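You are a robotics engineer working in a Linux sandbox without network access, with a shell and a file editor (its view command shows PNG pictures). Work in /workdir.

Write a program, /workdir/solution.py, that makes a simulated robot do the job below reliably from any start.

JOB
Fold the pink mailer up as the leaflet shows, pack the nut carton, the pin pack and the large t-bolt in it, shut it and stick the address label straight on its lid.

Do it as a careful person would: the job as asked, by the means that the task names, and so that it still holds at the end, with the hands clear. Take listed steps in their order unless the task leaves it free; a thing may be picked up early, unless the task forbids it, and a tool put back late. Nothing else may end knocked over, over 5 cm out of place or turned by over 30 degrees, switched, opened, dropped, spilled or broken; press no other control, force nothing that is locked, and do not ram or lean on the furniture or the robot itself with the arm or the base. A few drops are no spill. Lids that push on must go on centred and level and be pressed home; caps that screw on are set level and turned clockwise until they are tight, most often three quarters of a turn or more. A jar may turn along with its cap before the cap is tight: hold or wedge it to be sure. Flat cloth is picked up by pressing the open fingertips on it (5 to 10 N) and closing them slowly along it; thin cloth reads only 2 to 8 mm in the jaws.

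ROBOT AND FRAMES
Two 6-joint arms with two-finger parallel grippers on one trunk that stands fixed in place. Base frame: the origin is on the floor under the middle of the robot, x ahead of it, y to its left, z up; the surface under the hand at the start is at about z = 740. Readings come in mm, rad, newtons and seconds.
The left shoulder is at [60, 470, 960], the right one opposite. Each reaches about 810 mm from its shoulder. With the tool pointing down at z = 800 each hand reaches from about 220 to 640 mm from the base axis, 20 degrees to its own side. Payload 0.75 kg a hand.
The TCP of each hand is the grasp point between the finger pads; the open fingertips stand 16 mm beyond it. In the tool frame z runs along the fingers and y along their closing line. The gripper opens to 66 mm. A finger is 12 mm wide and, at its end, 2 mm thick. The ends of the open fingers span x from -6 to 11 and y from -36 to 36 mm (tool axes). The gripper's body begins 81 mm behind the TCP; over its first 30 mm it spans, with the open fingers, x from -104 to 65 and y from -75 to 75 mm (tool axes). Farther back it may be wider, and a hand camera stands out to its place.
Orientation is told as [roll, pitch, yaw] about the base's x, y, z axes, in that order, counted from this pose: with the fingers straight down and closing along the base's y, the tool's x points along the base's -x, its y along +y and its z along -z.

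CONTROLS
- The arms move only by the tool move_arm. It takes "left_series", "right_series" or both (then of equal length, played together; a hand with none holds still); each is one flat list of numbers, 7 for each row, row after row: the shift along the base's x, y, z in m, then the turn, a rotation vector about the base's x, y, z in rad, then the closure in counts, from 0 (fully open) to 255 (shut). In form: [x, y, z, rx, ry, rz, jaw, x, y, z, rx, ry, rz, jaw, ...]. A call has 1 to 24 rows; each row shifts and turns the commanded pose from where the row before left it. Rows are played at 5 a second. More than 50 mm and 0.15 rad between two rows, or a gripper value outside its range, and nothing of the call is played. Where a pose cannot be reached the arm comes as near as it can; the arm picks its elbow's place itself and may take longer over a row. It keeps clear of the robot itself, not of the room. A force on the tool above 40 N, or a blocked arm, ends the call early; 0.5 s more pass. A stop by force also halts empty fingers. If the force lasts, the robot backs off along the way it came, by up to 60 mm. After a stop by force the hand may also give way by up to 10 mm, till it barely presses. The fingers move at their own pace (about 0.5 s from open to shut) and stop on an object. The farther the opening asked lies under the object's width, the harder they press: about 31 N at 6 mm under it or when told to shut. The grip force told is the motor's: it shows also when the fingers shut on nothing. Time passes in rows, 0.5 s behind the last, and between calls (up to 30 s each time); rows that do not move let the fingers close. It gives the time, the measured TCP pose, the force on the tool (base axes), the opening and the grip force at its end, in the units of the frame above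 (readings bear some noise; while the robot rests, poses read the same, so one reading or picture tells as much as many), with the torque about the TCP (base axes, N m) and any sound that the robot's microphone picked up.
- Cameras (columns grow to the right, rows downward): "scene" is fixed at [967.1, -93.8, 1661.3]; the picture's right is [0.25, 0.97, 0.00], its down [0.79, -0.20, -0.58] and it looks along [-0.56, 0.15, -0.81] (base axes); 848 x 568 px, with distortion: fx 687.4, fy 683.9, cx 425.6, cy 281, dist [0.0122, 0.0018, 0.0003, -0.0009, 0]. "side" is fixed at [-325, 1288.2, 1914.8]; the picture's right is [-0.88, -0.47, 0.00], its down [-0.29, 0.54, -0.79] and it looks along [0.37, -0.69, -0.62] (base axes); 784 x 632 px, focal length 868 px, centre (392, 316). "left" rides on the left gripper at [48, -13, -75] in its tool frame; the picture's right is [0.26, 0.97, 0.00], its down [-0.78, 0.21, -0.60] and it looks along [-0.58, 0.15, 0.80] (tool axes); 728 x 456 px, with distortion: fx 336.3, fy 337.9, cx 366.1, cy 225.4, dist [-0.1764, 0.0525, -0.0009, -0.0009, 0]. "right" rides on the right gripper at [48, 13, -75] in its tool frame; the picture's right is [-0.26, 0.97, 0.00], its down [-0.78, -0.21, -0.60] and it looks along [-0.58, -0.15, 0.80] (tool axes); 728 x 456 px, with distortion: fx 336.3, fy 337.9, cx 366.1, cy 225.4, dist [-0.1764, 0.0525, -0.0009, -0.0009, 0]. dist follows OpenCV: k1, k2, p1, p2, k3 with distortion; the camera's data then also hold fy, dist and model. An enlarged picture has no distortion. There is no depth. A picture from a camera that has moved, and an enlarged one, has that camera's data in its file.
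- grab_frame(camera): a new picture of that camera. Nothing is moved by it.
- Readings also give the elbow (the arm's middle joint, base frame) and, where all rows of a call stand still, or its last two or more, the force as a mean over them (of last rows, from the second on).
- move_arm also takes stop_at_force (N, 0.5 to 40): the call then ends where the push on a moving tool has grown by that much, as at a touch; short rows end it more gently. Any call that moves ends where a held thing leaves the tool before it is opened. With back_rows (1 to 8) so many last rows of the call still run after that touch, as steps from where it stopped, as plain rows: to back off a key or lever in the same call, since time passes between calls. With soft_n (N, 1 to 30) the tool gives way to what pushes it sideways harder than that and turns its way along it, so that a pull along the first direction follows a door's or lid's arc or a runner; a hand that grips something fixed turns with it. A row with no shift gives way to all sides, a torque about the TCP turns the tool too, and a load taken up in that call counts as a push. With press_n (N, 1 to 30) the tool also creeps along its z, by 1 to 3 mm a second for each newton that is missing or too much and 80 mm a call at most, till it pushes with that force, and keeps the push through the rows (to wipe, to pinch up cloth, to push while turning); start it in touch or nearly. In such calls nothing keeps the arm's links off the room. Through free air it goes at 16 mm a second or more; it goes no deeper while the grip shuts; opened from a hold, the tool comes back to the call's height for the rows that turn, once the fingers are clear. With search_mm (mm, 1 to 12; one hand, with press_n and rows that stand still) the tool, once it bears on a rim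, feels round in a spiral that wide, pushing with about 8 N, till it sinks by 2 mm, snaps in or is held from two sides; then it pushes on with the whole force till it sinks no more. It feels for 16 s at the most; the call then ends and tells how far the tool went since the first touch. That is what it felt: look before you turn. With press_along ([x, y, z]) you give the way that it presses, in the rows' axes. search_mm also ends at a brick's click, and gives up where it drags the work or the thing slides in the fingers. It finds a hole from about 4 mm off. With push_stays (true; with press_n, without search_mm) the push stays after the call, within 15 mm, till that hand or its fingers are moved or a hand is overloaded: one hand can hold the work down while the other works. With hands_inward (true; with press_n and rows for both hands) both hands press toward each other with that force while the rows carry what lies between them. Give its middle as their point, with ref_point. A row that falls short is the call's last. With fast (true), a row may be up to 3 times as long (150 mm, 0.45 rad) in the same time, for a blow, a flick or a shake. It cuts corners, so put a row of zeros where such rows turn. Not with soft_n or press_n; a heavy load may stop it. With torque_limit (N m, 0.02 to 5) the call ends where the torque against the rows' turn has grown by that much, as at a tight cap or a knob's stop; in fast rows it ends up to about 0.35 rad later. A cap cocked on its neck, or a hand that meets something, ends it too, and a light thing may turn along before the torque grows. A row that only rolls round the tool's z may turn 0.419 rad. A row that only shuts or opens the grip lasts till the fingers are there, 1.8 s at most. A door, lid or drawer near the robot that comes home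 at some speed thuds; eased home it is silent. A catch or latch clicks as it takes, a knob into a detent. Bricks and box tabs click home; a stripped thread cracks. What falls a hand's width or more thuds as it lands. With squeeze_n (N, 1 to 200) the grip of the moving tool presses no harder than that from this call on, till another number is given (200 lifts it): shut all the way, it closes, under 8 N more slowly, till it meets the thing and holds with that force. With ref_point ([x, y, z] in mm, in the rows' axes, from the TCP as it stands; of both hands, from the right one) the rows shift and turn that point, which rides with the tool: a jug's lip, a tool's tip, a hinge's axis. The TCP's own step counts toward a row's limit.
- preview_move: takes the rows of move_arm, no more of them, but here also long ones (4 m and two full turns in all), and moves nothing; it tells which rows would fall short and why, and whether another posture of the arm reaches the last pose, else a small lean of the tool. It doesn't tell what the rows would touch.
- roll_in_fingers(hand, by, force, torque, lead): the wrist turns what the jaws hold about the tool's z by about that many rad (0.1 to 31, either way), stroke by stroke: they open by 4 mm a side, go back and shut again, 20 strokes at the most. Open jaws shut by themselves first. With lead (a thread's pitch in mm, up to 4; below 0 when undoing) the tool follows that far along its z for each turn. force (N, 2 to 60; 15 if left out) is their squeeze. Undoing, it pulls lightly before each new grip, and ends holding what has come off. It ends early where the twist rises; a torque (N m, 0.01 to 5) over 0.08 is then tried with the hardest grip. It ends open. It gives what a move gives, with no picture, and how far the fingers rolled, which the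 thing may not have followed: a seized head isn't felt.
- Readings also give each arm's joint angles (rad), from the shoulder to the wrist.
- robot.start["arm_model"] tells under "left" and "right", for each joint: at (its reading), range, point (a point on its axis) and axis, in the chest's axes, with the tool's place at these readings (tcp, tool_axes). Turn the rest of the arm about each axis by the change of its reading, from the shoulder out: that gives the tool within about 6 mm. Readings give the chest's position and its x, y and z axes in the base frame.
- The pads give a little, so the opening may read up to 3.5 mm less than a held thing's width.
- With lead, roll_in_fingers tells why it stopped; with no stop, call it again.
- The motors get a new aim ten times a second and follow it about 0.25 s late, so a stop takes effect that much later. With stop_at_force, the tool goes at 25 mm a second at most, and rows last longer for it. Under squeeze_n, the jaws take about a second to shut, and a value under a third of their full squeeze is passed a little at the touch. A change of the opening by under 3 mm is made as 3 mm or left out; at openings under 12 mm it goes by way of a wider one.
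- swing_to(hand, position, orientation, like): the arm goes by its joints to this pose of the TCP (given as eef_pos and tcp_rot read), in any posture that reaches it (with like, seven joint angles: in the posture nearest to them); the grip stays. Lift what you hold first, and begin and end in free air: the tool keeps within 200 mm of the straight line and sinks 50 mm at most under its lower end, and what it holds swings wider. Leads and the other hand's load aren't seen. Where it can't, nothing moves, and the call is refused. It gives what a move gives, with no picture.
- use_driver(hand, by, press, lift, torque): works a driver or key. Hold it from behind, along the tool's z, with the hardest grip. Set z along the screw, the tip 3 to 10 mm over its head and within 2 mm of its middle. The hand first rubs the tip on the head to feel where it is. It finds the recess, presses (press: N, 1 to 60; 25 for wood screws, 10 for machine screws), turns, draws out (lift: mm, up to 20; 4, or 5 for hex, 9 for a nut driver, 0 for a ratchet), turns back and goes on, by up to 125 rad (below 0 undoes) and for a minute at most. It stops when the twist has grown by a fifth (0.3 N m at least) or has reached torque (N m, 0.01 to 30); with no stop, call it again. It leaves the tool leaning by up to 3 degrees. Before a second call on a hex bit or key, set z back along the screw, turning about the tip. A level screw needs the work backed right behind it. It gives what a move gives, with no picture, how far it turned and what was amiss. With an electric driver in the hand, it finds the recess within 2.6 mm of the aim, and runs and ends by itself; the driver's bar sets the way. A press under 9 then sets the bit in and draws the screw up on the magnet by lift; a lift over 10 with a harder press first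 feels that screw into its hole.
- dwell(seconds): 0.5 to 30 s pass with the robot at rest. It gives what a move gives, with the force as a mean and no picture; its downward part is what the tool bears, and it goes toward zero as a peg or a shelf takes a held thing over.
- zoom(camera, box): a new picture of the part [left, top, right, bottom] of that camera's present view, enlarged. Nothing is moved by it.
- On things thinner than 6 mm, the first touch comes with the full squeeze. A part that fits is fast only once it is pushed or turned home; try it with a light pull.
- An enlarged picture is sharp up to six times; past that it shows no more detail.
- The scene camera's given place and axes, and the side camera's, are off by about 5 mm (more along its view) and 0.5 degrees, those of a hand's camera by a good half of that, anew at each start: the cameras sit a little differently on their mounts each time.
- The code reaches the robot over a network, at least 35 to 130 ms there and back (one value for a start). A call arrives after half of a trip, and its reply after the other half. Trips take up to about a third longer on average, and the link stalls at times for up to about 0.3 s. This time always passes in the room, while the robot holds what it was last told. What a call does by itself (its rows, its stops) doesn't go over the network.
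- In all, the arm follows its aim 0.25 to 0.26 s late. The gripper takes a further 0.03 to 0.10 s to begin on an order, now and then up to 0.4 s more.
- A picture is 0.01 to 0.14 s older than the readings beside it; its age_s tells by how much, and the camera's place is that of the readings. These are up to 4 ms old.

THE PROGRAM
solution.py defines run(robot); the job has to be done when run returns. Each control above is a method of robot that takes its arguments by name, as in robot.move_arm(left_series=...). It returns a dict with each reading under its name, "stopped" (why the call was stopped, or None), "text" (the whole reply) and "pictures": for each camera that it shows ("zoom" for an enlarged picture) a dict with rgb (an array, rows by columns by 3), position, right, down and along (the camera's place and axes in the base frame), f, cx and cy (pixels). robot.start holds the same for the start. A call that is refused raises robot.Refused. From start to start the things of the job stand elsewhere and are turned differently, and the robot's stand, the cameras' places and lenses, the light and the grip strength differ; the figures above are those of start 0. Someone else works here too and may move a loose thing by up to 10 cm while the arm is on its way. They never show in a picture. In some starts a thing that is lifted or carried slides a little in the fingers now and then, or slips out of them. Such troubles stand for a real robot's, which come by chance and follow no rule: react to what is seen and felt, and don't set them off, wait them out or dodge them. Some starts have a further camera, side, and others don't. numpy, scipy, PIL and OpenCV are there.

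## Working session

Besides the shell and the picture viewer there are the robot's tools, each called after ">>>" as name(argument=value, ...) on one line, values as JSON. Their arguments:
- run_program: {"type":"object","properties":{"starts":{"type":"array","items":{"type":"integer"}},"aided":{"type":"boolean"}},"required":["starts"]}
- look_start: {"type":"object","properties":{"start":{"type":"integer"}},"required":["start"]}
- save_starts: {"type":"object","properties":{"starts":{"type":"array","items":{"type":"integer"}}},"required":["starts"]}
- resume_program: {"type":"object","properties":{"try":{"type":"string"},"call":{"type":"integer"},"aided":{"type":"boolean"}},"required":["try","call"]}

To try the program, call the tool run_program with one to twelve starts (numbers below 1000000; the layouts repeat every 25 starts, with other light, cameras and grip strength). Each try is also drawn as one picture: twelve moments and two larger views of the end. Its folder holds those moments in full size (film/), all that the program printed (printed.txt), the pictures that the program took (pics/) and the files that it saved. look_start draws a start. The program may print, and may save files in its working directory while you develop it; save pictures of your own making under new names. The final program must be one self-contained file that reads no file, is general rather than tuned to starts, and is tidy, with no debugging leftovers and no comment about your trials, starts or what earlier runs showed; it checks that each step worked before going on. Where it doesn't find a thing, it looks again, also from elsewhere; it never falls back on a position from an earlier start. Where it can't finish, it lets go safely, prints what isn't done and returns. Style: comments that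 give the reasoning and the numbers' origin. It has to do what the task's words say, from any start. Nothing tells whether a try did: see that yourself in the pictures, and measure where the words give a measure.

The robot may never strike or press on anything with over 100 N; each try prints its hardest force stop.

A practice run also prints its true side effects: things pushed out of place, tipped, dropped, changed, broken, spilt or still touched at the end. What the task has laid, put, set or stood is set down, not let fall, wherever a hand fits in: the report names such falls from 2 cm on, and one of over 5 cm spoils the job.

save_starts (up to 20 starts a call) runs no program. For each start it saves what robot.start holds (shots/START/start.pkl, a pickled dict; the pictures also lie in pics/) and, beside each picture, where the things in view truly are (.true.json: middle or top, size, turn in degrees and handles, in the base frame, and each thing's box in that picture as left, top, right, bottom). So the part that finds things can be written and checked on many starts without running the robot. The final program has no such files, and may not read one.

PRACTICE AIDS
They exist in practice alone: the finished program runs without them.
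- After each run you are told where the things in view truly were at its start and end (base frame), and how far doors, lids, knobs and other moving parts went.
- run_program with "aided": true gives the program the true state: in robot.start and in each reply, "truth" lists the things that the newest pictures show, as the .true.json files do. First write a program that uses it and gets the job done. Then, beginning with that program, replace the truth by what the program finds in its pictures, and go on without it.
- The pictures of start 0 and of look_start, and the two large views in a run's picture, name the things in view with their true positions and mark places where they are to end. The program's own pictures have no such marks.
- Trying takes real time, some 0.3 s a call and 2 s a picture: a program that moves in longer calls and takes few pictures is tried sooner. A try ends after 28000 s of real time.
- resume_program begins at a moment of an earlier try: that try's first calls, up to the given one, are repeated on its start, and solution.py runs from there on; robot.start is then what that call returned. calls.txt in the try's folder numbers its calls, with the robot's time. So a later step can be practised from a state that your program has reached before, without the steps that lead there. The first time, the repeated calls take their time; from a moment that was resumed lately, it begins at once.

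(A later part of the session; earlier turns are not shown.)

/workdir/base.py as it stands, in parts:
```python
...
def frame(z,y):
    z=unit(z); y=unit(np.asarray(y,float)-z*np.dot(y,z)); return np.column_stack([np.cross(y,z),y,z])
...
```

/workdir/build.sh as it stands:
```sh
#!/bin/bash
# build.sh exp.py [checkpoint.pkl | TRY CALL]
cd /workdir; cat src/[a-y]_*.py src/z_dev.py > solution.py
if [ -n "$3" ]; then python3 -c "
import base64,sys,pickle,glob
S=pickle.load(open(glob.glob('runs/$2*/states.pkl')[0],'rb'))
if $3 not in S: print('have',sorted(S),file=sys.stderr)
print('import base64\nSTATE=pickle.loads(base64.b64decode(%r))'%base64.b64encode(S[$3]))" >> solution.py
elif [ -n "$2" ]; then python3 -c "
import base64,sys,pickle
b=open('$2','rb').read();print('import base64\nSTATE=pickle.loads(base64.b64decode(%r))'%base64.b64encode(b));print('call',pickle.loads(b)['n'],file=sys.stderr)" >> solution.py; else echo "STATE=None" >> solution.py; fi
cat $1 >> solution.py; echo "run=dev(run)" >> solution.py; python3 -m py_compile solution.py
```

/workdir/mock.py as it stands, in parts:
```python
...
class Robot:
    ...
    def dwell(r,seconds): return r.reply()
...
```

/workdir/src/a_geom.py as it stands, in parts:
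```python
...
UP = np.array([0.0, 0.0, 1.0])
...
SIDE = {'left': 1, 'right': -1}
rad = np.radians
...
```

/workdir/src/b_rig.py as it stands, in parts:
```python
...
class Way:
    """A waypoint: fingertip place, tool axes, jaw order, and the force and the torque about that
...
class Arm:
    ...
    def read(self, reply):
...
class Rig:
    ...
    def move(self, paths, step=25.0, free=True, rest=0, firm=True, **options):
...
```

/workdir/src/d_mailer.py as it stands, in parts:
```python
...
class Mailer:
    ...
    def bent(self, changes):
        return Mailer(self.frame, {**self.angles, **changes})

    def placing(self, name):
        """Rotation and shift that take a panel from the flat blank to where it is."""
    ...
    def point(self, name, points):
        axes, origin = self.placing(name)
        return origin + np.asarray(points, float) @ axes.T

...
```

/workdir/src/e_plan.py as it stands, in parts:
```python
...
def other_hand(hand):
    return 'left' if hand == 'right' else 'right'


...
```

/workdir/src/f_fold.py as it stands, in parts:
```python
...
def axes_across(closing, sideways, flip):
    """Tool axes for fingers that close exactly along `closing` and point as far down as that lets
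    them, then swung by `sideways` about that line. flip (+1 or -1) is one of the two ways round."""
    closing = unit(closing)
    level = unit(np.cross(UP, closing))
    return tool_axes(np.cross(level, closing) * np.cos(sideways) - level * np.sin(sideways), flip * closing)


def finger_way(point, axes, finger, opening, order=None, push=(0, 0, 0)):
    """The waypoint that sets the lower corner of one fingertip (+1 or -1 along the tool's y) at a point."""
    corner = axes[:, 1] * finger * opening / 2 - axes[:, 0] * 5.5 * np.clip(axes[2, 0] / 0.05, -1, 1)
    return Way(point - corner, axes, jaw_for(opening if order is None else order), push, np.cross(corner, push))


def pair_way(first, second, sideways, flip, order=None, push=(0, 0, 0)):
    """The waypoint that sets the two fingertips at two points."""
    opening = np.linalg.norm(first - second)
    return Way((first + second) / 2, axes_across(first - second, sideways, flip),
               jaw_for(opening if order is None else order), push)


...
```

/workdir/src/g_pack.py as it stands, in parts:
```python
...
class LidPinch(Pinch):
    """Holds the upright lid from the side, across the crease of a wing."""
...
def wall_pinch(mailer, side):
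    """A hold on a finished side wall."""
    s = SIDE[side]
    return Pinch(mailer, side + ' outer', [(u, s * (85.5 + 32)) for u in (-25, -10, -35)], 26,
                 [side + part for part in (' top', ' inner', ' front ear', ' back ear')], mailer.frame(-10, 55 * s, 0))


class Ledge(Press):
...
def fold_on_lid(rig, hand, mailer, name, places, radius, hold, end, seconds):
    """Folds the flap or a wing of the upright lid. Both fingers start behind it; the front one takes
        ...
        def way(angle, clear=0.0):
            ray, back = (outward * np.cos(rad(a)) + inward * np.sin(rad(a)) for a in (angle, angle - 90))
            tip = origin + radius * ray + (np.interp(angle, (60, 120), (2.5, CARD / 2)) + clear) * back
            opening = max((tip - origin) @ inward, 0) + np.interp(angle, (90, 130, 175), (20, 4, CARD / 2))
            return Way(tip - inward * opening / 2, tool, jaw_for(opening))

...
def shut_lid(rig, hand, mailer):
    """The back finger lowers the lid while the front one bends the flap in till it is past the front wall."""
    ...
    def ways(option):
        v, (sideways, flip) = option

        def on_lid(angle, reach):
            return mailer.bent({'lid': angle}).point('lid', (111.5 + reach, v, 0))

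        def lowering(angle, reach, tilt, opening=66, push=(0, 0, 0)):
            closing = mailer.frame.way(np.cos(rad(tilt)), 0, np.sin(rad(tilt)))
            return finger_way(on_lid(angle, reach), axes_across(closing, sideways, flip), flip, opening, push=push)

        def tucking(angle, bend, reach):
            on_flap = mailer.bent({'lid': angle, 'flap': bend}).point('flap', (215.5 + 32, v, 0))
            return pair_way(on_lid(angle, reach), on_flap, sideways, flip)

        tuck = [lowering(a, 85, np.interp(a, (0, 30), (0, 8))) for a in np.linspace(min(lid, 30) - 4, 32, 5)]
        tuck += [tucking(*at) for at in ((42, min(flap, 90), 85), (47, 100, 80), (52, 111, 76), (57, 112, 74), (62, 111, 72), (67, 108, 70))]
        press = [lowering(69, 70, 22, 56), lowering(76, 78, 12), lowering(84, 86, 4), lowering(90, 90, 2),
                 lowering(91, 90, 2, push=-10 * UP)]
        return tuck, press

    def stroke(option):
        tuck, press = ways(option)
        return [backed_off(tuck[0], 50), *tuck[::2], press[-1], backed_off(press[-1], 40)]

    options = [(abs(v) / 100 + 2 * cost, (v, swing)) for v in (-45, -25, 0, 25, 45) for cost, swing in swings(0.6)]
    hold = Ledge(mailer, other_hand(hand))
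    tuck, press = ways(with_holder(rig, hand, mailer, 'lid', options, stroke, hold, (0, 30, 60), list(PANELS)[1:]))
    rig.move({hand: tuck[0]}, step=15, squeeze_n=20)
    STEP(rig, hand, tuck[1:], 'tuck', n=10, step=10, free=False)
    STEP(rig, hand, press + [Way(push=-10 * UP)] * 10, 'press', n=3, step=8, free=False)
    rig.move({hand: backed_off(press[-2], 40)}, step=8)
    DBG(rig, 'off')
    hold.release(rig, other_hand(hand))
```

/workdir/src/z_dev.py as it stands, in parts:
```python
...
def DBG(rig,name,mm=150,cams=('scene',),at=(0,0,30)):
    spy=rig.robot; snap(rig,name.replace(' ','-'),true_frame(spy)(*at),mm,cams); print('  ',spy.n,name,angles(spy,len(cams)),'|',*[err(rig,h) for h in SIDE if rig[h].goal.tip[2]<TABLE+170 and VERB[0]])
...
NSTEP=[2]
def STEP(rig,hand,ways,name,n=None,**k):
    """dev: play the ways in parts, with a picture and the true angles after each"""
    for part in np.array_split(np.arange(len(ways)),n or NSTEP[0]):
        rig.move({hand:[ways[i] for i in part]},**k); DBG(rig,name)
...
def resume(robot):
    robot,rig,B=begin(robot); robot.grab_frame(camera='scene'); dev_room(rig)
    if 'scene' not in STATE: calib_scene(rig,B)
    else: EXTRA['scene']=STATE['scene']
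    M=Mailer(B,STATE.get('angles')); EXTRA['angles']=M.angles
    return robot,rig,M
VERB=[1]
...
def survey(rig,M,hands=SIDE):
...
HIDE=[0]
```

>>> resume_program(try="040_start0", call=658, aided=true)

```text
start 0: the program crashed; ended at 961 s after 27 calls; force stops 1, the hardest at 46 N; side effects: parcel lid is still touched; parcel flap is still touched; parcel left roll is still touched; picture: runs/041_start0/film.png
truly, at the start (base frame, mm): pink mailer middle [361.0, 2.0, 741.0], turned -93.0 degrees; nut carton middle [427.0, 401.0, 760.0], turned 60.0 degrees; pink mailer inside top [365.0, 2.0, 742.0], turned -93.0 degrees; pin pack middle [395.0, 338.0, 761.0], turned 60.0 degrees; large t-bolt middle [462.0, 461.0, 760.0], turned 60.0 degrees; address label middle [299.0, -318.0, 815.0], turned -76.0 degrees; pink mailer front wall middle [279.0, 7.0, 741.0], turned to 0.0 degrees (shut 90.0, open 0.0); pink mailer right outer wall middle [355.0, -112.0, 741.0], turned to -0.0 degrees (shut 90.0, open 0.0); pink mailer back wall middle [444.0, -2.0, 741.0], turned to -0.0 degrees (shut 90.0, open 0.0); pink mailer right front ear middle [275.0, -100.0, 741.0], turned to -0.0 degrees (shut 90.0, open 0.0); pink mailer right wall top middle [353.0, -144.0, 741.0], turned to 0.0 degrees (shut 90.0, open 0.0); pink mailer right back ear middle [436.0, -108.0, 741.0], turned to 0.0 degrees (shut 90.0, open 0.0); pink mailer right inner wall middle [352.0, -174.0, 741.0], turned to 0.0 degrees (shut 90.0, open 0.0); pink mailer left outer wall middle [367.0, 117.0, 741.0], turned to -0.0 degrees (shut 90.0, open 0.0); pink mailer left front ear middle [286.0, 113.0, 741.0], turned to -0.0 degrees (shut 90.0, open 0.0); pink mailer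 left back ear middle [447.0, 105.0, 741.0], turned to 0.0 degrees (shut 90.0, open 0.0)
truly, at the end (base frame, mm): pink mailer middle [366.0, 8.0, 741.0], turned -98.0 degrees; nut carton middle [368.0, 5.0, 750.0], turned -99.0 degrees; pink mailer inside top [370.0, 7.0, 742.0], turned -98.0 degrees; pin pack middle [362.0, -31.0, 751.0], turned -100.0 degrees; large t-bolt middle [379.0, 46.0, 750.0], turned -98.0 degrees; address label middle [299.0, -318.0, 815.0], turned -76.0 degrees; pink mailer tuck flap middle [327.0, 13.0, 863.0], turned to 68.1 degrees (shut 90.0, open 0.0); pink mailer left wall top middle [378.0, 90.0, 799.0], turned to 90.9 degrees (shut 90.0, open 0.0); pink mailer left lid wing middle [382.0, 84.0, 822.0], turned to 88.8 degrees (shut 90.0, open 0.0); pink mailer left outer wall middle [379.0, 92.0, 770.0], turned to 90.2 degrees (shut 90.0, open 0.0); pink mailer left inner wall middle [378.0, 88.0, 770.0], turned to 89.4 degrees (shut 90.0, open 0.0); pink mailer lid middle [387.0, 4.0, 836.0], turned to 48.7 degrees (shut 90.0, open 0.0); pink mailer left back ear middle [410.0, 85.0, 770.0], turned to 90.1 degrees (shut 90.0, open 0.0); pink mailer front wall middle [313.0, 15.0, 770.0], turned to 89.5 degrees (shut 90.0, open 0.0); pink mailer right lid wing middle [359.0, -70.0, 822.0], turned to 90.2 degrees (shut 90.0, open 0.0); pink mailer right wall top middle [354.0, -75.0, 799.0], turned to 89.1 degrees (shut 90.0, open 0.0)
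truly, parts that move: pink mailer front wall turns from 90 (shut) to 0 (open) degrees: 0 at the start, 0 to 89.5 on the way, 89.5 at the end; pink mailer right outer wall turns from 90 (shut) to 0 (open) degrees: -0 at the start, -0 to 89.6 on the way, 89.6 at the end; pink mailer back wall turns from 90 (shut) to 0 (open) degrees: -0 at the start, -0 to 90.4 on the way, 90 at the end; pink mailer right front ear turns from 90 (shut) to 0 (open) degrees: -0 at the start, -0 to -0 on the way, -0 at the end; pink mailer right wall top turns from 90 (shut) to 0 (open) degrees: 0 at the start, 0 to 89.4 on the way, 89.1 at the end; pink mailer right back ear turns from 90 (shut) to 0 (open) degrees: 0 at the start, 0 to 89.5 on the way, 89.5 at the end; pink mailer right inner wall turns from 90 (shut) to 0 (open) degrees: 0 at the start, 0 to 91.3 on the way, 91.3 at the end; pink mailer left outer wall turns from 90 (shut) to 0 (open) degrees: -0 at the start, -0 to 90.2 on the way, 90.2 at the end
0.6 15.8] op 0.0 r dP [6.1 2.4 9.9] dR 1.9 F [ 4.8 11.   6.6] op 58.5
   676 tuck box [366.0, 7.0, 741.0] yaw -8 tilt 0 | Lwing=88 lid=27 Rwing=90 tuck flap=94 | l dP [ 0.9 -1.3  0. ] dR 0.5 F [ 0.6 -0.3 16.1] op 0.0 r dP [ 8.5  2.2 16.7] dR 2.4 F [6.3 8.6 5.2] op 54.7
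   678 tuck box [366.0, 7.0, 741.0] yaw -8 tilt 0 | Lwing=88 lid=34 Rwing=90 tuck flap=95 | l dP [ 0.9 -1.3  0. ] dR 0.5 F [ 1.  -0.5 16.2] op 0.0 r dP [ 3.3  3.3 17.7] dR 2.3 F [-1.4 -0.6 13.9] op 54.5
   680 tuck box [366.0, 7.0, 741.0] yaw -8 tilt 0 | Lwing=88 lid=44 Rwing=90 tuck flap=91 | l dP [ 0.9 -1.3  0. ] dR 0.6 F [ 0.8 -0.7 16.3] op 0.0 r dP [ 1.9  3.4 18.2] dR 2.2 F [-2.8 -0.5 14.9] op 55.5
   682 tuck box [366.0, 7.0, 741.0] yaw -8 tilt 0 | Lwing=88 lid=55 Rwing=90 tuck flap=83 | l dP [ 0.9 -1.3  0. ] dR 0.6 F [ 0.1 -0.6 16.1] op 0.0 r dP [-2.7  5.1 14.9] dR 2.2 F [-4.1 -0.3 13.1] op 58.3
   684 tuck box [366.0, 7.0, 741.0] yaw -8 tilt 0 | Lwing=88 lid=60 Rwing=90 tuck flap=79 | l dP [ 0.9 -1.3  0. ] dR 0.6 F [ 0.5 -1.2 16.2] op 0.0 r dP [-5.2  4.8 15.4] dR 2.2 F [-5.  -1.  12.7] op 59.6
   ! call 685 stopped in row 11 (right hand): the force on the tool passed its limit at 46 N (the readings are from after the stop); the commanded pose is now the m
last call 685
Traceback (most recent call last):
  File "solution.py", line 1382, in run
    try: f(robot)
         ~^^^^^^^
  File "solution.py", line 1490, in run
    shut_lid(rig,'right',M); after({'lid':90,'flap':90}); robot.dwell(seconds=20); DBG(rig,'shut')
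    ~~~~~~~~^^^^^^^^^^^^^^^
  File "solution.py", line 1314, in shut_lid
    STEP(rig, hand, press + [Way(push=-10 * UP)] * 10, 'press', n=3, step=8, free=False)
    ~~~~^^^^^^^^^^^^^^^^^^^^^^^^^^^^^^^^^^^^^^^^^^^^^^^^^^^^^^^^^^^^^^^^^^^^^^^^^^^^^^^^
  File "solution.py", line 1429, in STEP
    rig.move({hand:[ways[i] for i in part]},**k); DBG(rig,name)
    ~~~~~~~~^^^^^^^^^^^^^^^^^^^^^^^^^^^^^^^^^^^^
  File "solution.py", line 1378, in _logged
    return _move(rig,*a,**k)
  File "solution.py", line 305, in move
    raise Trouble(f"a move was stopped: {failure}")
<run_path>.Trouble: a move was stopped: stopped in row 11 (right hand): the force on the tool passed its limit at 46 N (the readings are from after the stop); the commanded pose is now the measured one
```

```bash
cd /workdir; head -c 1500 runs/041_start0/printed.txt | cut -c1-200
```

```text
plan lid ([0.0, -0.2, -1.0], 0.11) ([-30.0, 0.95, -0.3, 1.0], 0.59)
   666 tuck box [366.0, 7.0, 741.0] yaw -8 tilt 0 | Lwing=88 lid=2 Rwing=90 tuck flap=81 | l dP [ 0.9 -1.3  0. ] dR 0.5 F [-0.4 -0.4 16.6] op 0.0 r dP [ 2.1 -1.8 -2.1] dR 0.5 F [ 8.4 12.3  0.3] op 65.
   668 tuck box [366.0, 7.0, 741.0] yaw -8 tilt 0 | Lwing=88 lid=9 Rwing=90 tuck flap=81 | l dP [ 0.9 -1.3  0. ] dR 0.5 F [ 1.2 -1.7 17.8] op 0.0 r dP [ 3.6 -2.6 -1.4] dR 0.5 F [ 8.2 11.2  0. ] op 66.
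   670 tuck box [366.0, 7.0, 741.0] yaw -8 tilt 0 | Lwing=88 lid=16 Rwing=90 tuck flap=81 | l dP [ 0.9 -1.3  0. ] dR 0.5 F [ 0.9 -0.7 16.1] op 0.0 r dP [ 5.7 -2.8  1.2] dR 0.4 F [ 8.7 10.2  0. ] op 66
   672 tuck box [366.0, 7.0, 741.0] yaw -8 tilt 0 | Lwing=88 lid=25 Rwing=90 tuck flap=81 | l dP [ 0.9 -1.3  0. ] dR 0.5 F [ 0.3  0.4 16.6] op 0.0 r dP [ 6.3 -3.1  1.4] dR 0.6 F [ 6.6  8.7 -0.3] op 66
   674 tuck box [366.0, 7.0, 741.0] yaw -8 tilt 0 | Lwing=88 lid=27 Rwing=90 tuck flap=81 | l dP [ 0.9 -1.3  0. ] dR 0.5 F [ 0.8 -0.6 15.8] op 0.0 r dP [6.1 2.4 9.9] dR 1.9 F [ 4.8 11.   6.6] op 58.5
   676 tuck box [366.0, 7.0, 741.0] yaw -8 tilt 0 | Lwing=88 lid=27 Rwing=90 tuck flap=94 | l dP [ 0.9 -1.3  0. ] dR 0.5 F [ 0.6 -0.3 16.1] op 0.0 r dP [ 8.5  2.2 16.7] dR 2.4 F [6.3 8.6 5.2] op 54.7
   678 tuck box [366.0, 7.0, 741.0] yaw -8 tilt 0 | Lwing=88 lid=34 Rwing=90 tuck flap=95 | l dP [ 0.9 -1.3  0. ] dR 0.5 F [ 1.  -0.5 16.2] op 0.0 r dP [ 3.3  3.3 17.7] dR 2.3 F [-1.4 -0.6 13.9] op 54
   680 tuck box [36
```

```bash
cd /workdir && python3 - <<'EOF'
p='/workdir/src/g_pack.py'; s=open(p).read()
a=s.index("        def lowering("); b=s.index("        return tuck, press")
s=s[:a]+'''        def against(angle):
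            return 2.5 * mailer.bent({'lid': angle}).placing('lid')[0][:, 2]

        def lowering(angle, reach, tilt, opening=66, push=0):
            closing = mailer.frame.way(np.cos(rad(tilt)), 0, np.sin(rad(tilt)))
            return finger_way(on_lid(angle, reach), axes_across(closing, sideways, flip), flip, opening,
                              push=against(angle) - push * UP)

        def tucking(angle, bend, reach):
            on_flap = mailer.bent({'lid': angle, 'flap': bend}).point('flap', (215.5 + 33, v, 0))
            return pair_way(on_lid(angle, reach), on_flap, sideways, flip, push=against(angle))

        tuck = [lowering(a, 88, max(a, 0) / 4) for a in np.linspace(min(lid, 30) - 5, 42, 6)] + [lowering(50, 78, 18)]
        tuck += [tucking(*at) for at in ((52, flap - 12, 74), (54, 112, 72), (58, 113, 72), (63, 112, 70), (68, 109, 68))]
        tuck[0].push = np.zeros(3)
        press = [lowering(70, 70, 22, 56), lowering(77, 78, 12), lowering(84, 86, 4), lowering(90, 90, 2),
                 lowering(90, 90, 2, push=8)]
'''+s[b:]
s=s.replace("rig.move({hand: tuck[0]}, step=15, squeeze_n=20)","rig.move({hand: tuck[0]}, step=15, squeeze_n=8)")
s=s.replace("STEP(rig, hand, tuck[1:], 'tuck', n=10,","STEP(rig, hand, tuck[1:6], 'lower', n=1, step=10, free=False)\n    STEP(rig, hand, tuck[6:], 'tuck', n=6,")
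s=s.replace("STEP(rig, hand, press + [Way(push=-10 * UP)] * 10, 'press', n=3, step=8, free=False)","STEP(rig, hand, press, 'press', n=5, step=8, free=False)\n    rig.robot.dwell(seconds=5)")
open(p,'w').write(s)
EOF
cat > e28.py <<'EOF'
HIDE[0]=1; NSTEP[0]=1; VERB[0]=1
def run(robot):
    robot,rig,M=resume(robot); mock=robot.start.get('mock')
    def after(guess,hands=SIDE):
        nonlocal M
        M=survey(rig,M.bent(guess),hands); print('== call',robot.n,'t',robot.t,guess)
    fold_on_lid(rig,'left',M,'flap',[(215.5,v) for v in(30,45)],40,LidPinch(M,'right'),180,7); after({'flap':103})
    for h,s in SIDE.items():
        fold_on_lid(rig,h,M,h+' wing',[(u,77.5*s) for u in(150,158)],36,wall_pinch(M,other_hand(h)),175,0); after({h+' wing':92})
    shut_lid(rig,'right',M); after({'lid':90,'flap':90}); robot.dwell(seconds=20); DBG(rig,'shut')
EOF
./build.sh e28.py 040 574 && python3 mock.py | grep -v " box " | cut -c1-200
```

```text
plan flap ([215.5, 30.0, 0.4, 1.0], 0.84) ([172.0, -58.0, 1.1, 1.0], 0.21)
== call 596 t 51.89999999999999 {'flap': 103}
plan left wing ([150.0, 77.5, -0.0, -1.0], 0.23) ([-10.0, -117.5, 0.4, 1.0], 1.74)
== call 615 t 97.2 {'left wing': 92}
plan right wing ([150.0, -77.5, 0.6, 1.0], 1.24) ([-10.0, 117.5, -0.4, -1.0], 1.73)
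== call 632 t 134.3 {'right wing': 92}
plan lid ([0.0, -0.2, -1.0], 0.11) ([-30.0, 0.95, -0.3, 1.0], 0.48)
== call 658 t 179.40000000000003 {'lid': 90, 'flap': 90}
last call 659
cpu 2.9
```

>>> resume_program(try="040_start0", call=574, aided=true)

```text
start 0: the program ran to its end; ended at 1003 s after 121 calls; force stops 0; side effects: none; picture: runs/042_start0/film.png
truly, at the start (base frame, mm): pink mailer middle [361.0, 2.0, 741.0], turned -93.0 degrees; nut carton middle [427.0, 401.0, 760.0], turned 60.0 degrees; pink mailer inside top [365.0, 2.0, 742.0], turned -93.0 degrees; pin pack middle [395.0, 338.0, 761.0], turned 60.0 degrees; large t-bolt middle [462.0, 461.0, 760.0], turned 60.0 degrees; address label middle [299.0, -318.0, 815.0], turned -76.0 degrees; pink mailer front wall middle [279.0, 7.0, 741.0], turned to 0.0 degrees (shut 90.0, open 0.0); pink mailer right outer wall middle [355.0, -112.0, 741.0], turned to -0.0 degrees (shut 90.0, open 0.0); pink mailer back wall middle [444.0, -2.0, 741.0], turned to -0.0 degrees (shut 90.0, open 0.0); pink mailer right front ear middle [275.0, -100.0, 741.0], turned to -0.0 degrees (shut 90.0, open 0.0); pink mailer right wall top middle [353.0, -144.0, 741.0], turned to 0.0 degrees (shut 90.0, open 0.0); pink mailer right back ear middle [436.0, -108.0, 741.0], turned to 0.0 degrees (shut 90.0, open 0.0); pink mailer right inner wall middle [352.0, -174.0, 741.0], turned to 0.0 degrees (shut 90.0, open 0.0); pink mailer left outer wall middle [367.0, 117.0, 741.0], turned to -0.0 degrees (shut 90.0, open 0.0); pink mailer left front ear middle [286.0, 113.0, 741.0], turned to -0.0 degrees (shut 90.0, open 0.0); pink mailer left back ear middle [447.0, 105.0, 741.0], turned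 to 0.0 degrees (shut 90.0, open 0.0)
truly, at the end (base frame, mm): pink mailer middle [370.0, 111.0, 741.0], turned -115.0 degrees; nut carton middle [349.0, 75.0, 750.0], turned -119.0 degrees; pink mailer inside top [373.0, 109.0, 742.0], turned -115.0 degrees; pin pack middle [336.0, 52.0, 751.0], turned -117.0 degrees; large t-bolt middle [369.0, 95.0, 750.0], turned -127.0 degrees; address label middle [299.0, -318.0, 815.0], turned -76.0 degrees; pink mailer left wall top middle [405.0, 187.0, 799.0], turned to 82.0 degrees (shut 90.0, open 0.0); pink mailer left lid wing middle [399.0, 183.0, 786.0], turned to 88.7 degrees (shut 90.0, open 0.0); pink mailer tuck flap middle [323.0, 133.0, 790.0], turned to 98.4 degrees (shut 90.0, open 0.0); pink mailer lid middle [370.0, 111.0, 807.0], turned to 79.4 degrees (shut 90.0, open 0.0); label feeder middle [341.0, -308.0, 777.0], turned -76.0 degrees; pink mailer left inner wall middle [404.0, 184.0, 771.0], turned to 97.3 degrees (shut 90.0, open 0.0); pink mailer left outer wall middle [406.0, 189.0, 770.0], turned to 89.6 degrees (shut 90.0, open 0.0); pink mailer front wall middle [321.0, 134.0, 770.0], turned to 89.2 degrees (shut 90.0, open 0.0); pink mailer left back ear middle [432.0, 174.0, 768.0], turned to 89.5 degrees (shut 90.0, open 0.0); pink mailer back wall middle [417.0, 88.0, 770.0], turned to 91.2 degrees (shut 90.0, open 0.0)
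truly, parts that move: pink mailer front wall turns from 90 (shut) to 0 (open) degrees: 0 at the start, 0 to 89.5 on the way, 89.2 at the end; pink mailer right outer wall turns from 90 (shut) to 0 (open) degrees: -0 at the start, -0 to 90 on the way, 89.6 at the end; pink mailer back wall turns from 90 (shut) to 0 (open) degrees: -0 at the start, -0 to 91.2 on the way, 91.2 at the end; pink mailer right front ear turns from 90 (shut) to 0 (open) degrees: -0 at the start, -0 to -0 on the way, -0 at the end; pink mailer right wall top turns from 90 (shut) to 0 (open) degrees: 0 at the start, 0 to 89.2 on the way, 89.2 at the end; pink mailer right back ear turns from 90 (shut) to 0 (open) degrees: 0 at the start, 0 to 89.5 on the way, 89.5 at the end; pink mailer right inner wall turns from 90 (shut) to 0 (open) degrees: 0 at the start, 0 to 91.4 on the way, 91.3 at the end; pink mailer left outer wall turns from 90 (shut) to 0 (open) degrees: -0 at the start, -0 to 90.4 on the way, 89.6 at the end
 [1.8 0.8 3.2] op 66.0
   662 tuck box [364.0, 6.0, 741.0] yaw -9 tilt 0 | Lwing=88 lid=52 Rwing=88 tuck flap=85 | l dP [-2.2 -1.3 -0.8] dR 0.8 F [-3.3  2.1 19.2] op 0.0 r dP [-4.5  0.2 -2.1] dR 0.5 F [-4.8 -8.3  1.1] op 51.4
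   664 tuck box [364.0, 6.0, 741.0] yaw -9 tilt 0 | Lwing=88 lid=57 Rwing=88 tuck flap=103 | l dP [-2.2 -1.3 -0.8] dR 0.8 F [-2.2  0.6 17.6] op 0.0 r dP [-9.1  1.4 -4. ] dR 1.2 F [ 3.2  8.6 -0.5] op 36.9
   666 tuck box [364.0, 6.0, 741.0] yaw -9 tilt 0 | Lwing=88 lid=60 Rwing=88 tuck flap=106 | l dP [-2.2 -1.3 -0.8] dR 0.8 F [-1.4  1.3 17.9] op 0.0 r dP [-7.7  0.7 -3.7] dR 1.3 F [0.2 0.8 4.3] op 36.9
   668 tuck box [364.0, 6.0, 741.0] yaw -9 tilt 0 | Lwing=88 lid=65 Rwing=88 tuck flap=107 | l dP [-2.2 -1.3 -0.8] dR 0.8 F [-2.6  0.8 18.7] op 0.0 r dP [-7.1  0.9 -3.7] dR 1.3 F [-0.8 -2.   3.1] op 37.5
   670 tuck box [364.0, 6.0, 741.0] yaw -9 tilt 0 | Lwing=88 lid=66 Rwing=88 tuck flap=106 | l dP [-2.4 -1.3 -0.7] dR 0.8 F [-1.7  2.8 18.7] op 0.0 r dP [-4.5  2.5  0.3] dR 1.2 F [ 1.2 -0.7  2.9] op 41.6
   672 press box [364.0, 6.0, 741.0] yaw -9 tilt 0 | Lwing=88 lid=68 Rwing=88 tuck flap=103 | l dP [-1.8 -1.6 -0.3] dR 0.9 F [-2.8  1.9 19.2] op 0.0 r dP [-0.  -4.2 -1.9] dR 0.7 F [-2.9 -8.5  2.4] op 55.9
   674 press box [364.0, 6.0, 741.0] yaw -9 tilt 0 | Lwing=88 lid=75 Rwing=88 tuck flap=100 | l dP [-1.8 -1.6 -0.3] dR 0.9 F [-2.   2.1 18.4] op 0.0 r dP [ 0.9 -3.8 -2.2] dR 0.5 F [-3.6 -8.4  1.5] op 66.0
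   676 press box [364.0, 6.0, 741.0] yaw -9 tilt 0 | Lwing=88 lid=82 Rwing=88 tuck flap=96 | l dP [-1.9 -1.4 -0.5] dR 0.9 F [-1.2  0.9 19.4] op 0.0 r dP [ 0.2 -4.2 -2.7] dR 0.4 F [-3.1 -7.9  1.5] op 66.0
   678 press box [364.0, 6.0, 741.0] yaw -9 tilt 0 | Lwing=88 lid=87 tuck flap=91 | l dP [-1.9 -1.4 -0.5] dR 0.9 F [-2.1  1.9 18. ] op 0.0 r dP [ 2.1 -4.4 -1.1] dR 0.8 F [-2.5 -5.7  2.8] op 66.0
   680 press box [364.0, 6.0, 741.0] yaw -9 tilt 0 | Lwing=88 lid=91 tuck flap=88 | l dP [-1.9 -1.4 -0.5] dR 0.9 F [-1.   1.2 18.4] op 0.0 r dP [ 0.1 -5.  -6.5] dR 0.9 F [ 0.5 -1.5  8. ] op 66.0
   683 off box [364.0, 6.0, 741.0] yaw -9 tilt 0 | Lwing=88 lid=90 tuck flap=88 | l dP [-1.9 -1.4 -0.5] dR 0.9 F [-2.   1.2 18.2] op 0.0 r dP [-1.  -1.5  0.1] dR 0.5 F [ 0.4 -0.4 -3.5] op 65.8
   seen 691 box [370.0, 111.0, 741.0] yaw -25 tilt 0 | Linner=97 Lwing=88 Ltop=82 lid=79 tuck flap=98
== call 693 t 982.0 {'lid': 90, 'flap': 90}
   695 shut box [370.0, 111.0, 741.0] yaw -25 tilt 0 | Linner=97 Lwing=88 Ltop=82 lid=79 tuck flap=98 |
last call 695
```

```bash
cd /workdir; sed 's/| l dP.*op 0.0 r/| r/' runs/042_start0/printed.txt | cut -c1-170
```

```text
plan flap ([215.5, 30.0, 0.4, 1.0], 0.84) ([172.0, -58.0, 1.1, 1.0], 0.21)
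   588 flap box [368.0, 2.0, 741.0] yaw -11 tilt 0 | lid=1 tuck flap=143 | l dP [-5.8 -3.8 10.7] dR 1.2 F [-4.7  2.9  7.3] op 25.6 r dP [ 3.4 -4.8 -0.3] dR 0.5 F [ 1.7 -0
   seen 599 box [362.0, 5.0, 741.0] yaw -9 tilt 0 | tuck flap=85
== call 603 t 850.4 {'flap': 103}
plan left wing ([150.0, 77.5, -0.0, -1.0], 0.23) ([-10.0, -117.5, 0.4, -1.0], 1.98)
   615 left wing box [360.0, 1.0, 741.0] yaw -9 tilt 0 | Lwing=172 | l dP [ 0.3  1.  -3.5] dR 0.5 F [-6.   4.4  3.9] op 6.7 r dP [-2.2 -1.  -2. ] dR 0.7 F [-0.3 -2.3  2.8
   seen 626 box [361.0, 2.0, 741.0] yaw -9 tilt 0 | Lwing=88 tuck flap=85
== call 628 t 895.9 {'left wing': 92}
plan right wing ([150.0, -77.5, 0.6, 1.0], 0.55) ([-10.0, 117.5, -0.6, -1.0], 2.83)
   638 right wing box [362.0, 6.0, 741.0] yaw -9 tilt 0 | Lwing=87 lid=-2 Rwing=172 tuck flap=85 | l dP [-1.   1.  -2.9] dR 0.7 F [-1.4  1.8  3.4] op 5.5 r dP [ 0.6  0.2 
   seen 648 box [364.0, 6.0, 741.0] yaw -9 tilt 0 | Lwing=87 Rwing=88 tuck flap=85
== call 650 t 933.0 {'right wing': 92}
plan lid ([0.0, -0.2, -1.0], 0.11) ([-30.0, 0.95, -0.3, 1.0], 0.62)
   658 lower box [364.0, 6.0, 741.0] yaw -9 tilt 0 | Lwing=88 lid=41 Rwing=88 tuck flap=85 | r dP [-2.6 -0.7 -3.6] dR 0.7 F [ 5.   9.6 -0.1] op 66.0
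   660 tuck box [364.0, 6.0, 741.0] yaw -9 tilt 0 | Lwing=88 lid=51 Rwing=88 tuck flap=85 | r dP [-6.3  0.5 -3.9] dR 1.2 F [1.8 0.8 3.2] op 66.0
   662 tuck box [364.0, 6.0, 741.0] yaw -9 tilt 0 | Lwing=88 lid=52 Rwing=88 tuck flap=85 | r dP [-4.5  0.2 -2.1] dR 0.5 F [-4.8 -8.3  1.1] op 51.4
   664 tuck box [364.0, 6.0, 741.0] yaw -9 tilt 0 | Lwing=88 lid=57 Rwing=88 tuck flap=103 | r dP [-9.1  1.4 -4. ] dR 1.2 F [ 3.2  8.6 -0.5] op 36.9
   666 tuck box [364.0, 6.0, 741.0] yaw -9 tilt 0 | Lwing=88 lid=60 Rwing=88 tuck flap=106 | r dP [-7.7  0.7 -3.7] dR 1.3 F [0.2 0.8 4.3] op 36.9
   668 tuck box [364.0, 6.0, 741.0] yaw -9 tilt 0 | Lwing=88 lid=65 Rwing=88 tuck flap=107 | r dP [-7.1  0.9 -3.7] dR 1.3 F [-0.8 -2.   3.1] op 37.5
   670 tuck box [364.0, 6.0, 741.0] yaw -9 tilt 0 | Lwing=88 lid=66 Rwing=88 tuck flap=106 | r dP [-4.5  2.5  0.3] dR 1.2 F [ 1.2 -0.7  2.9] op 41.6
   672 press box [364.0, 6.0, 741.0] yaw -9 tilt 0 | Lwing=88 lid=68 Rwing=88 tuck flap=103 | r dP [-0.  -4.2 -1.9] dR 0.7 F [-2.9 -8.5  2.4] op 55.9
   674 press box [364.0, 6.0, 741.0] yaw -9 tilt 0 | Lwing=88 lid=75 Rwing=88 tuck flap=100 | r dP [ 0.9 -3.8 -2.2] dR 0.5 F [-3.6 -8.4  1.5] op 66.0
   676 press box [364.0, 6.0, 741.0] yaw -9 tilt 0 | Lwing=88 lid=82 Rwing=88 tuck flap=96 | r dP [ 0.2 -4.2 -2.7] dR 0.4 F [-3.1 -7.9  1.5] op 66.0
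   678 press box [364.0, 6.0, 741.0] yaw -9 tilt 0 | Lwing=88 lid=87 tuck flap=91 | r dP [ 2.1 -4.4 -1.1] dR 0.8 F [-2.5 -5.7  2.8] op 66.0
   680 press box [364.0, 6.0, 741.0] yaw -9 tilt 0 | Lwing=88 lid=91 tuck flap=88 | r dP [ 0.1 -5.  -6.5] dR 0.9 F [ 0.5 -1.5  8. ] op 66.0
   683 off box [364.0, 6.0, 741.0] yaw -9 tilt 0 | Lwing=88 lid=90 tuck flap=88 | r dP [-1.  -1.5  0.1] dR 0.5 F [ 0.4 -0.4 -3.5] op 65.8
   seen 691 box [370.0, 111.0, 741.0] yaw -25 tilt 0 | Linner=97 Lwing=88 Ltop=82 lid=79 tuck flap=98
== call 693 t 982.0 {'lid': 90, 'flap': 90}
   695 shut box [370.0, 111.0, 741.0] yaw -25 tilt 0 | Linner=97 Lwing=88 Ltop=82 lid=79 tuck flap=98 |
last call 695
```

```bash
cd /workdir; wc -l src/*.py; ls; ls runs/042_start0 runs/042_start0/film; tail -30 runs/042_start0/calls.txt
```

```text
  166 src/a_geom.py
  173 src/b_rig.py
  114 src/c_flat.py
   90 src/d_mailer.py
  205 src/e_plan.py
  383 src/f_fold.py
  193 src/g_pack.py
  164 src/z_dev.py
 1488 total
__pycache__
an1.py
an2.py
an3.py
an4.py
an5.py
an6.py
base.py
build.sh
cal.pkl
cp0_cal.pkl
e1.py
e10.py
e11.py
e12.py
e13.py
e14.py
e15.py
e16.py
e17.py
e18.py
e19.py
e2.py
e20.py
e21.py
e22.py
e23.py
e24.py
e25.py
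e26.py
e27.py
e28.py
e3.py
e4.py
e5.py
e6.py
e7.py
e8.py
e9.py
hp.py
hp2.py
last.sh
lib.py
mock.py
model.py
montage.py
ov.py
pics
runs
shots
solution.py
src
start0
summ.py
summ2.py
t1.py
t2.py
top.py
v
runs/042_start0:
calls.txt
film
film.png
h_603_left.jpg
h_603_right.jpg
h_628_left.jpg
h_628_right.jpg
h_650_left.jpg
h_650_right.jpg
h_693_left.jpg
h_693_right.jpg
pics
printed.txt
s_588_flap_scene.jpg
s_615_left-wing_scene.jpg
s_638_right-wing_scene.jpg
s_658_lower_scene.jpg
s_660_tuck_scene.jpg
s_662_tuck_scene.jpg
s_664_tuck_scene.jpg
s_666_tuck_scene.jpg
s_668_tuck_scene.jpg
s_670_tuck_scene.jpg
s_672_press_scene.jpg
s_674_press_scene.jpg
s_676_press_scene.jpg
s_678_press_scene.jpg
s_680_press_scene.jpg
s_683_off_scene.jpg
s_695_shut_scene.jpg
solution.py
states.pkl
view_603.pkl
view_628.pkl
view_650.pkl
view_693.pkl

runs/042_start0/film:
00_684s.png
01_723s.png
02_763s.png
03_801s.png
04_845s.png
05_850s.png
06_850s.png
07_896s.png
08_896s.png
09_933s.png
10_982s.png
11_1003s.png
666 954.9 s zoom
667 956.2 s move_arm
668 956.4 s zoom
669 957.7 s move_arm
670 957.7 s zoom
671 958.7 s move_arm
672 958.8 s zoom
673 960.0 s move_arm
674 960.0 s zoom
675 961.4 s move_arm
676 961.4 s zoom
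677 962.4 s move_arm
678 962.5 s zoom
679 963.3 s move_arm
680 963.3 s zoom
681 968.9 s dwell
682 970.5 s move_arm
683 970.6 s zoom
684 971.9 s move_arm
685 972.8 s move_arm
686 977.2 s move_arm
687 978.4 s move_arm
688 982.0 s move_arm
689 982.1 s grab_frame
690 982.2 s zoom
691 982.2 s zoom
692 982.3 s zoom
693 982.4 s zoom
694 1003.0 s dwell
695 1003.0 s zoom
```

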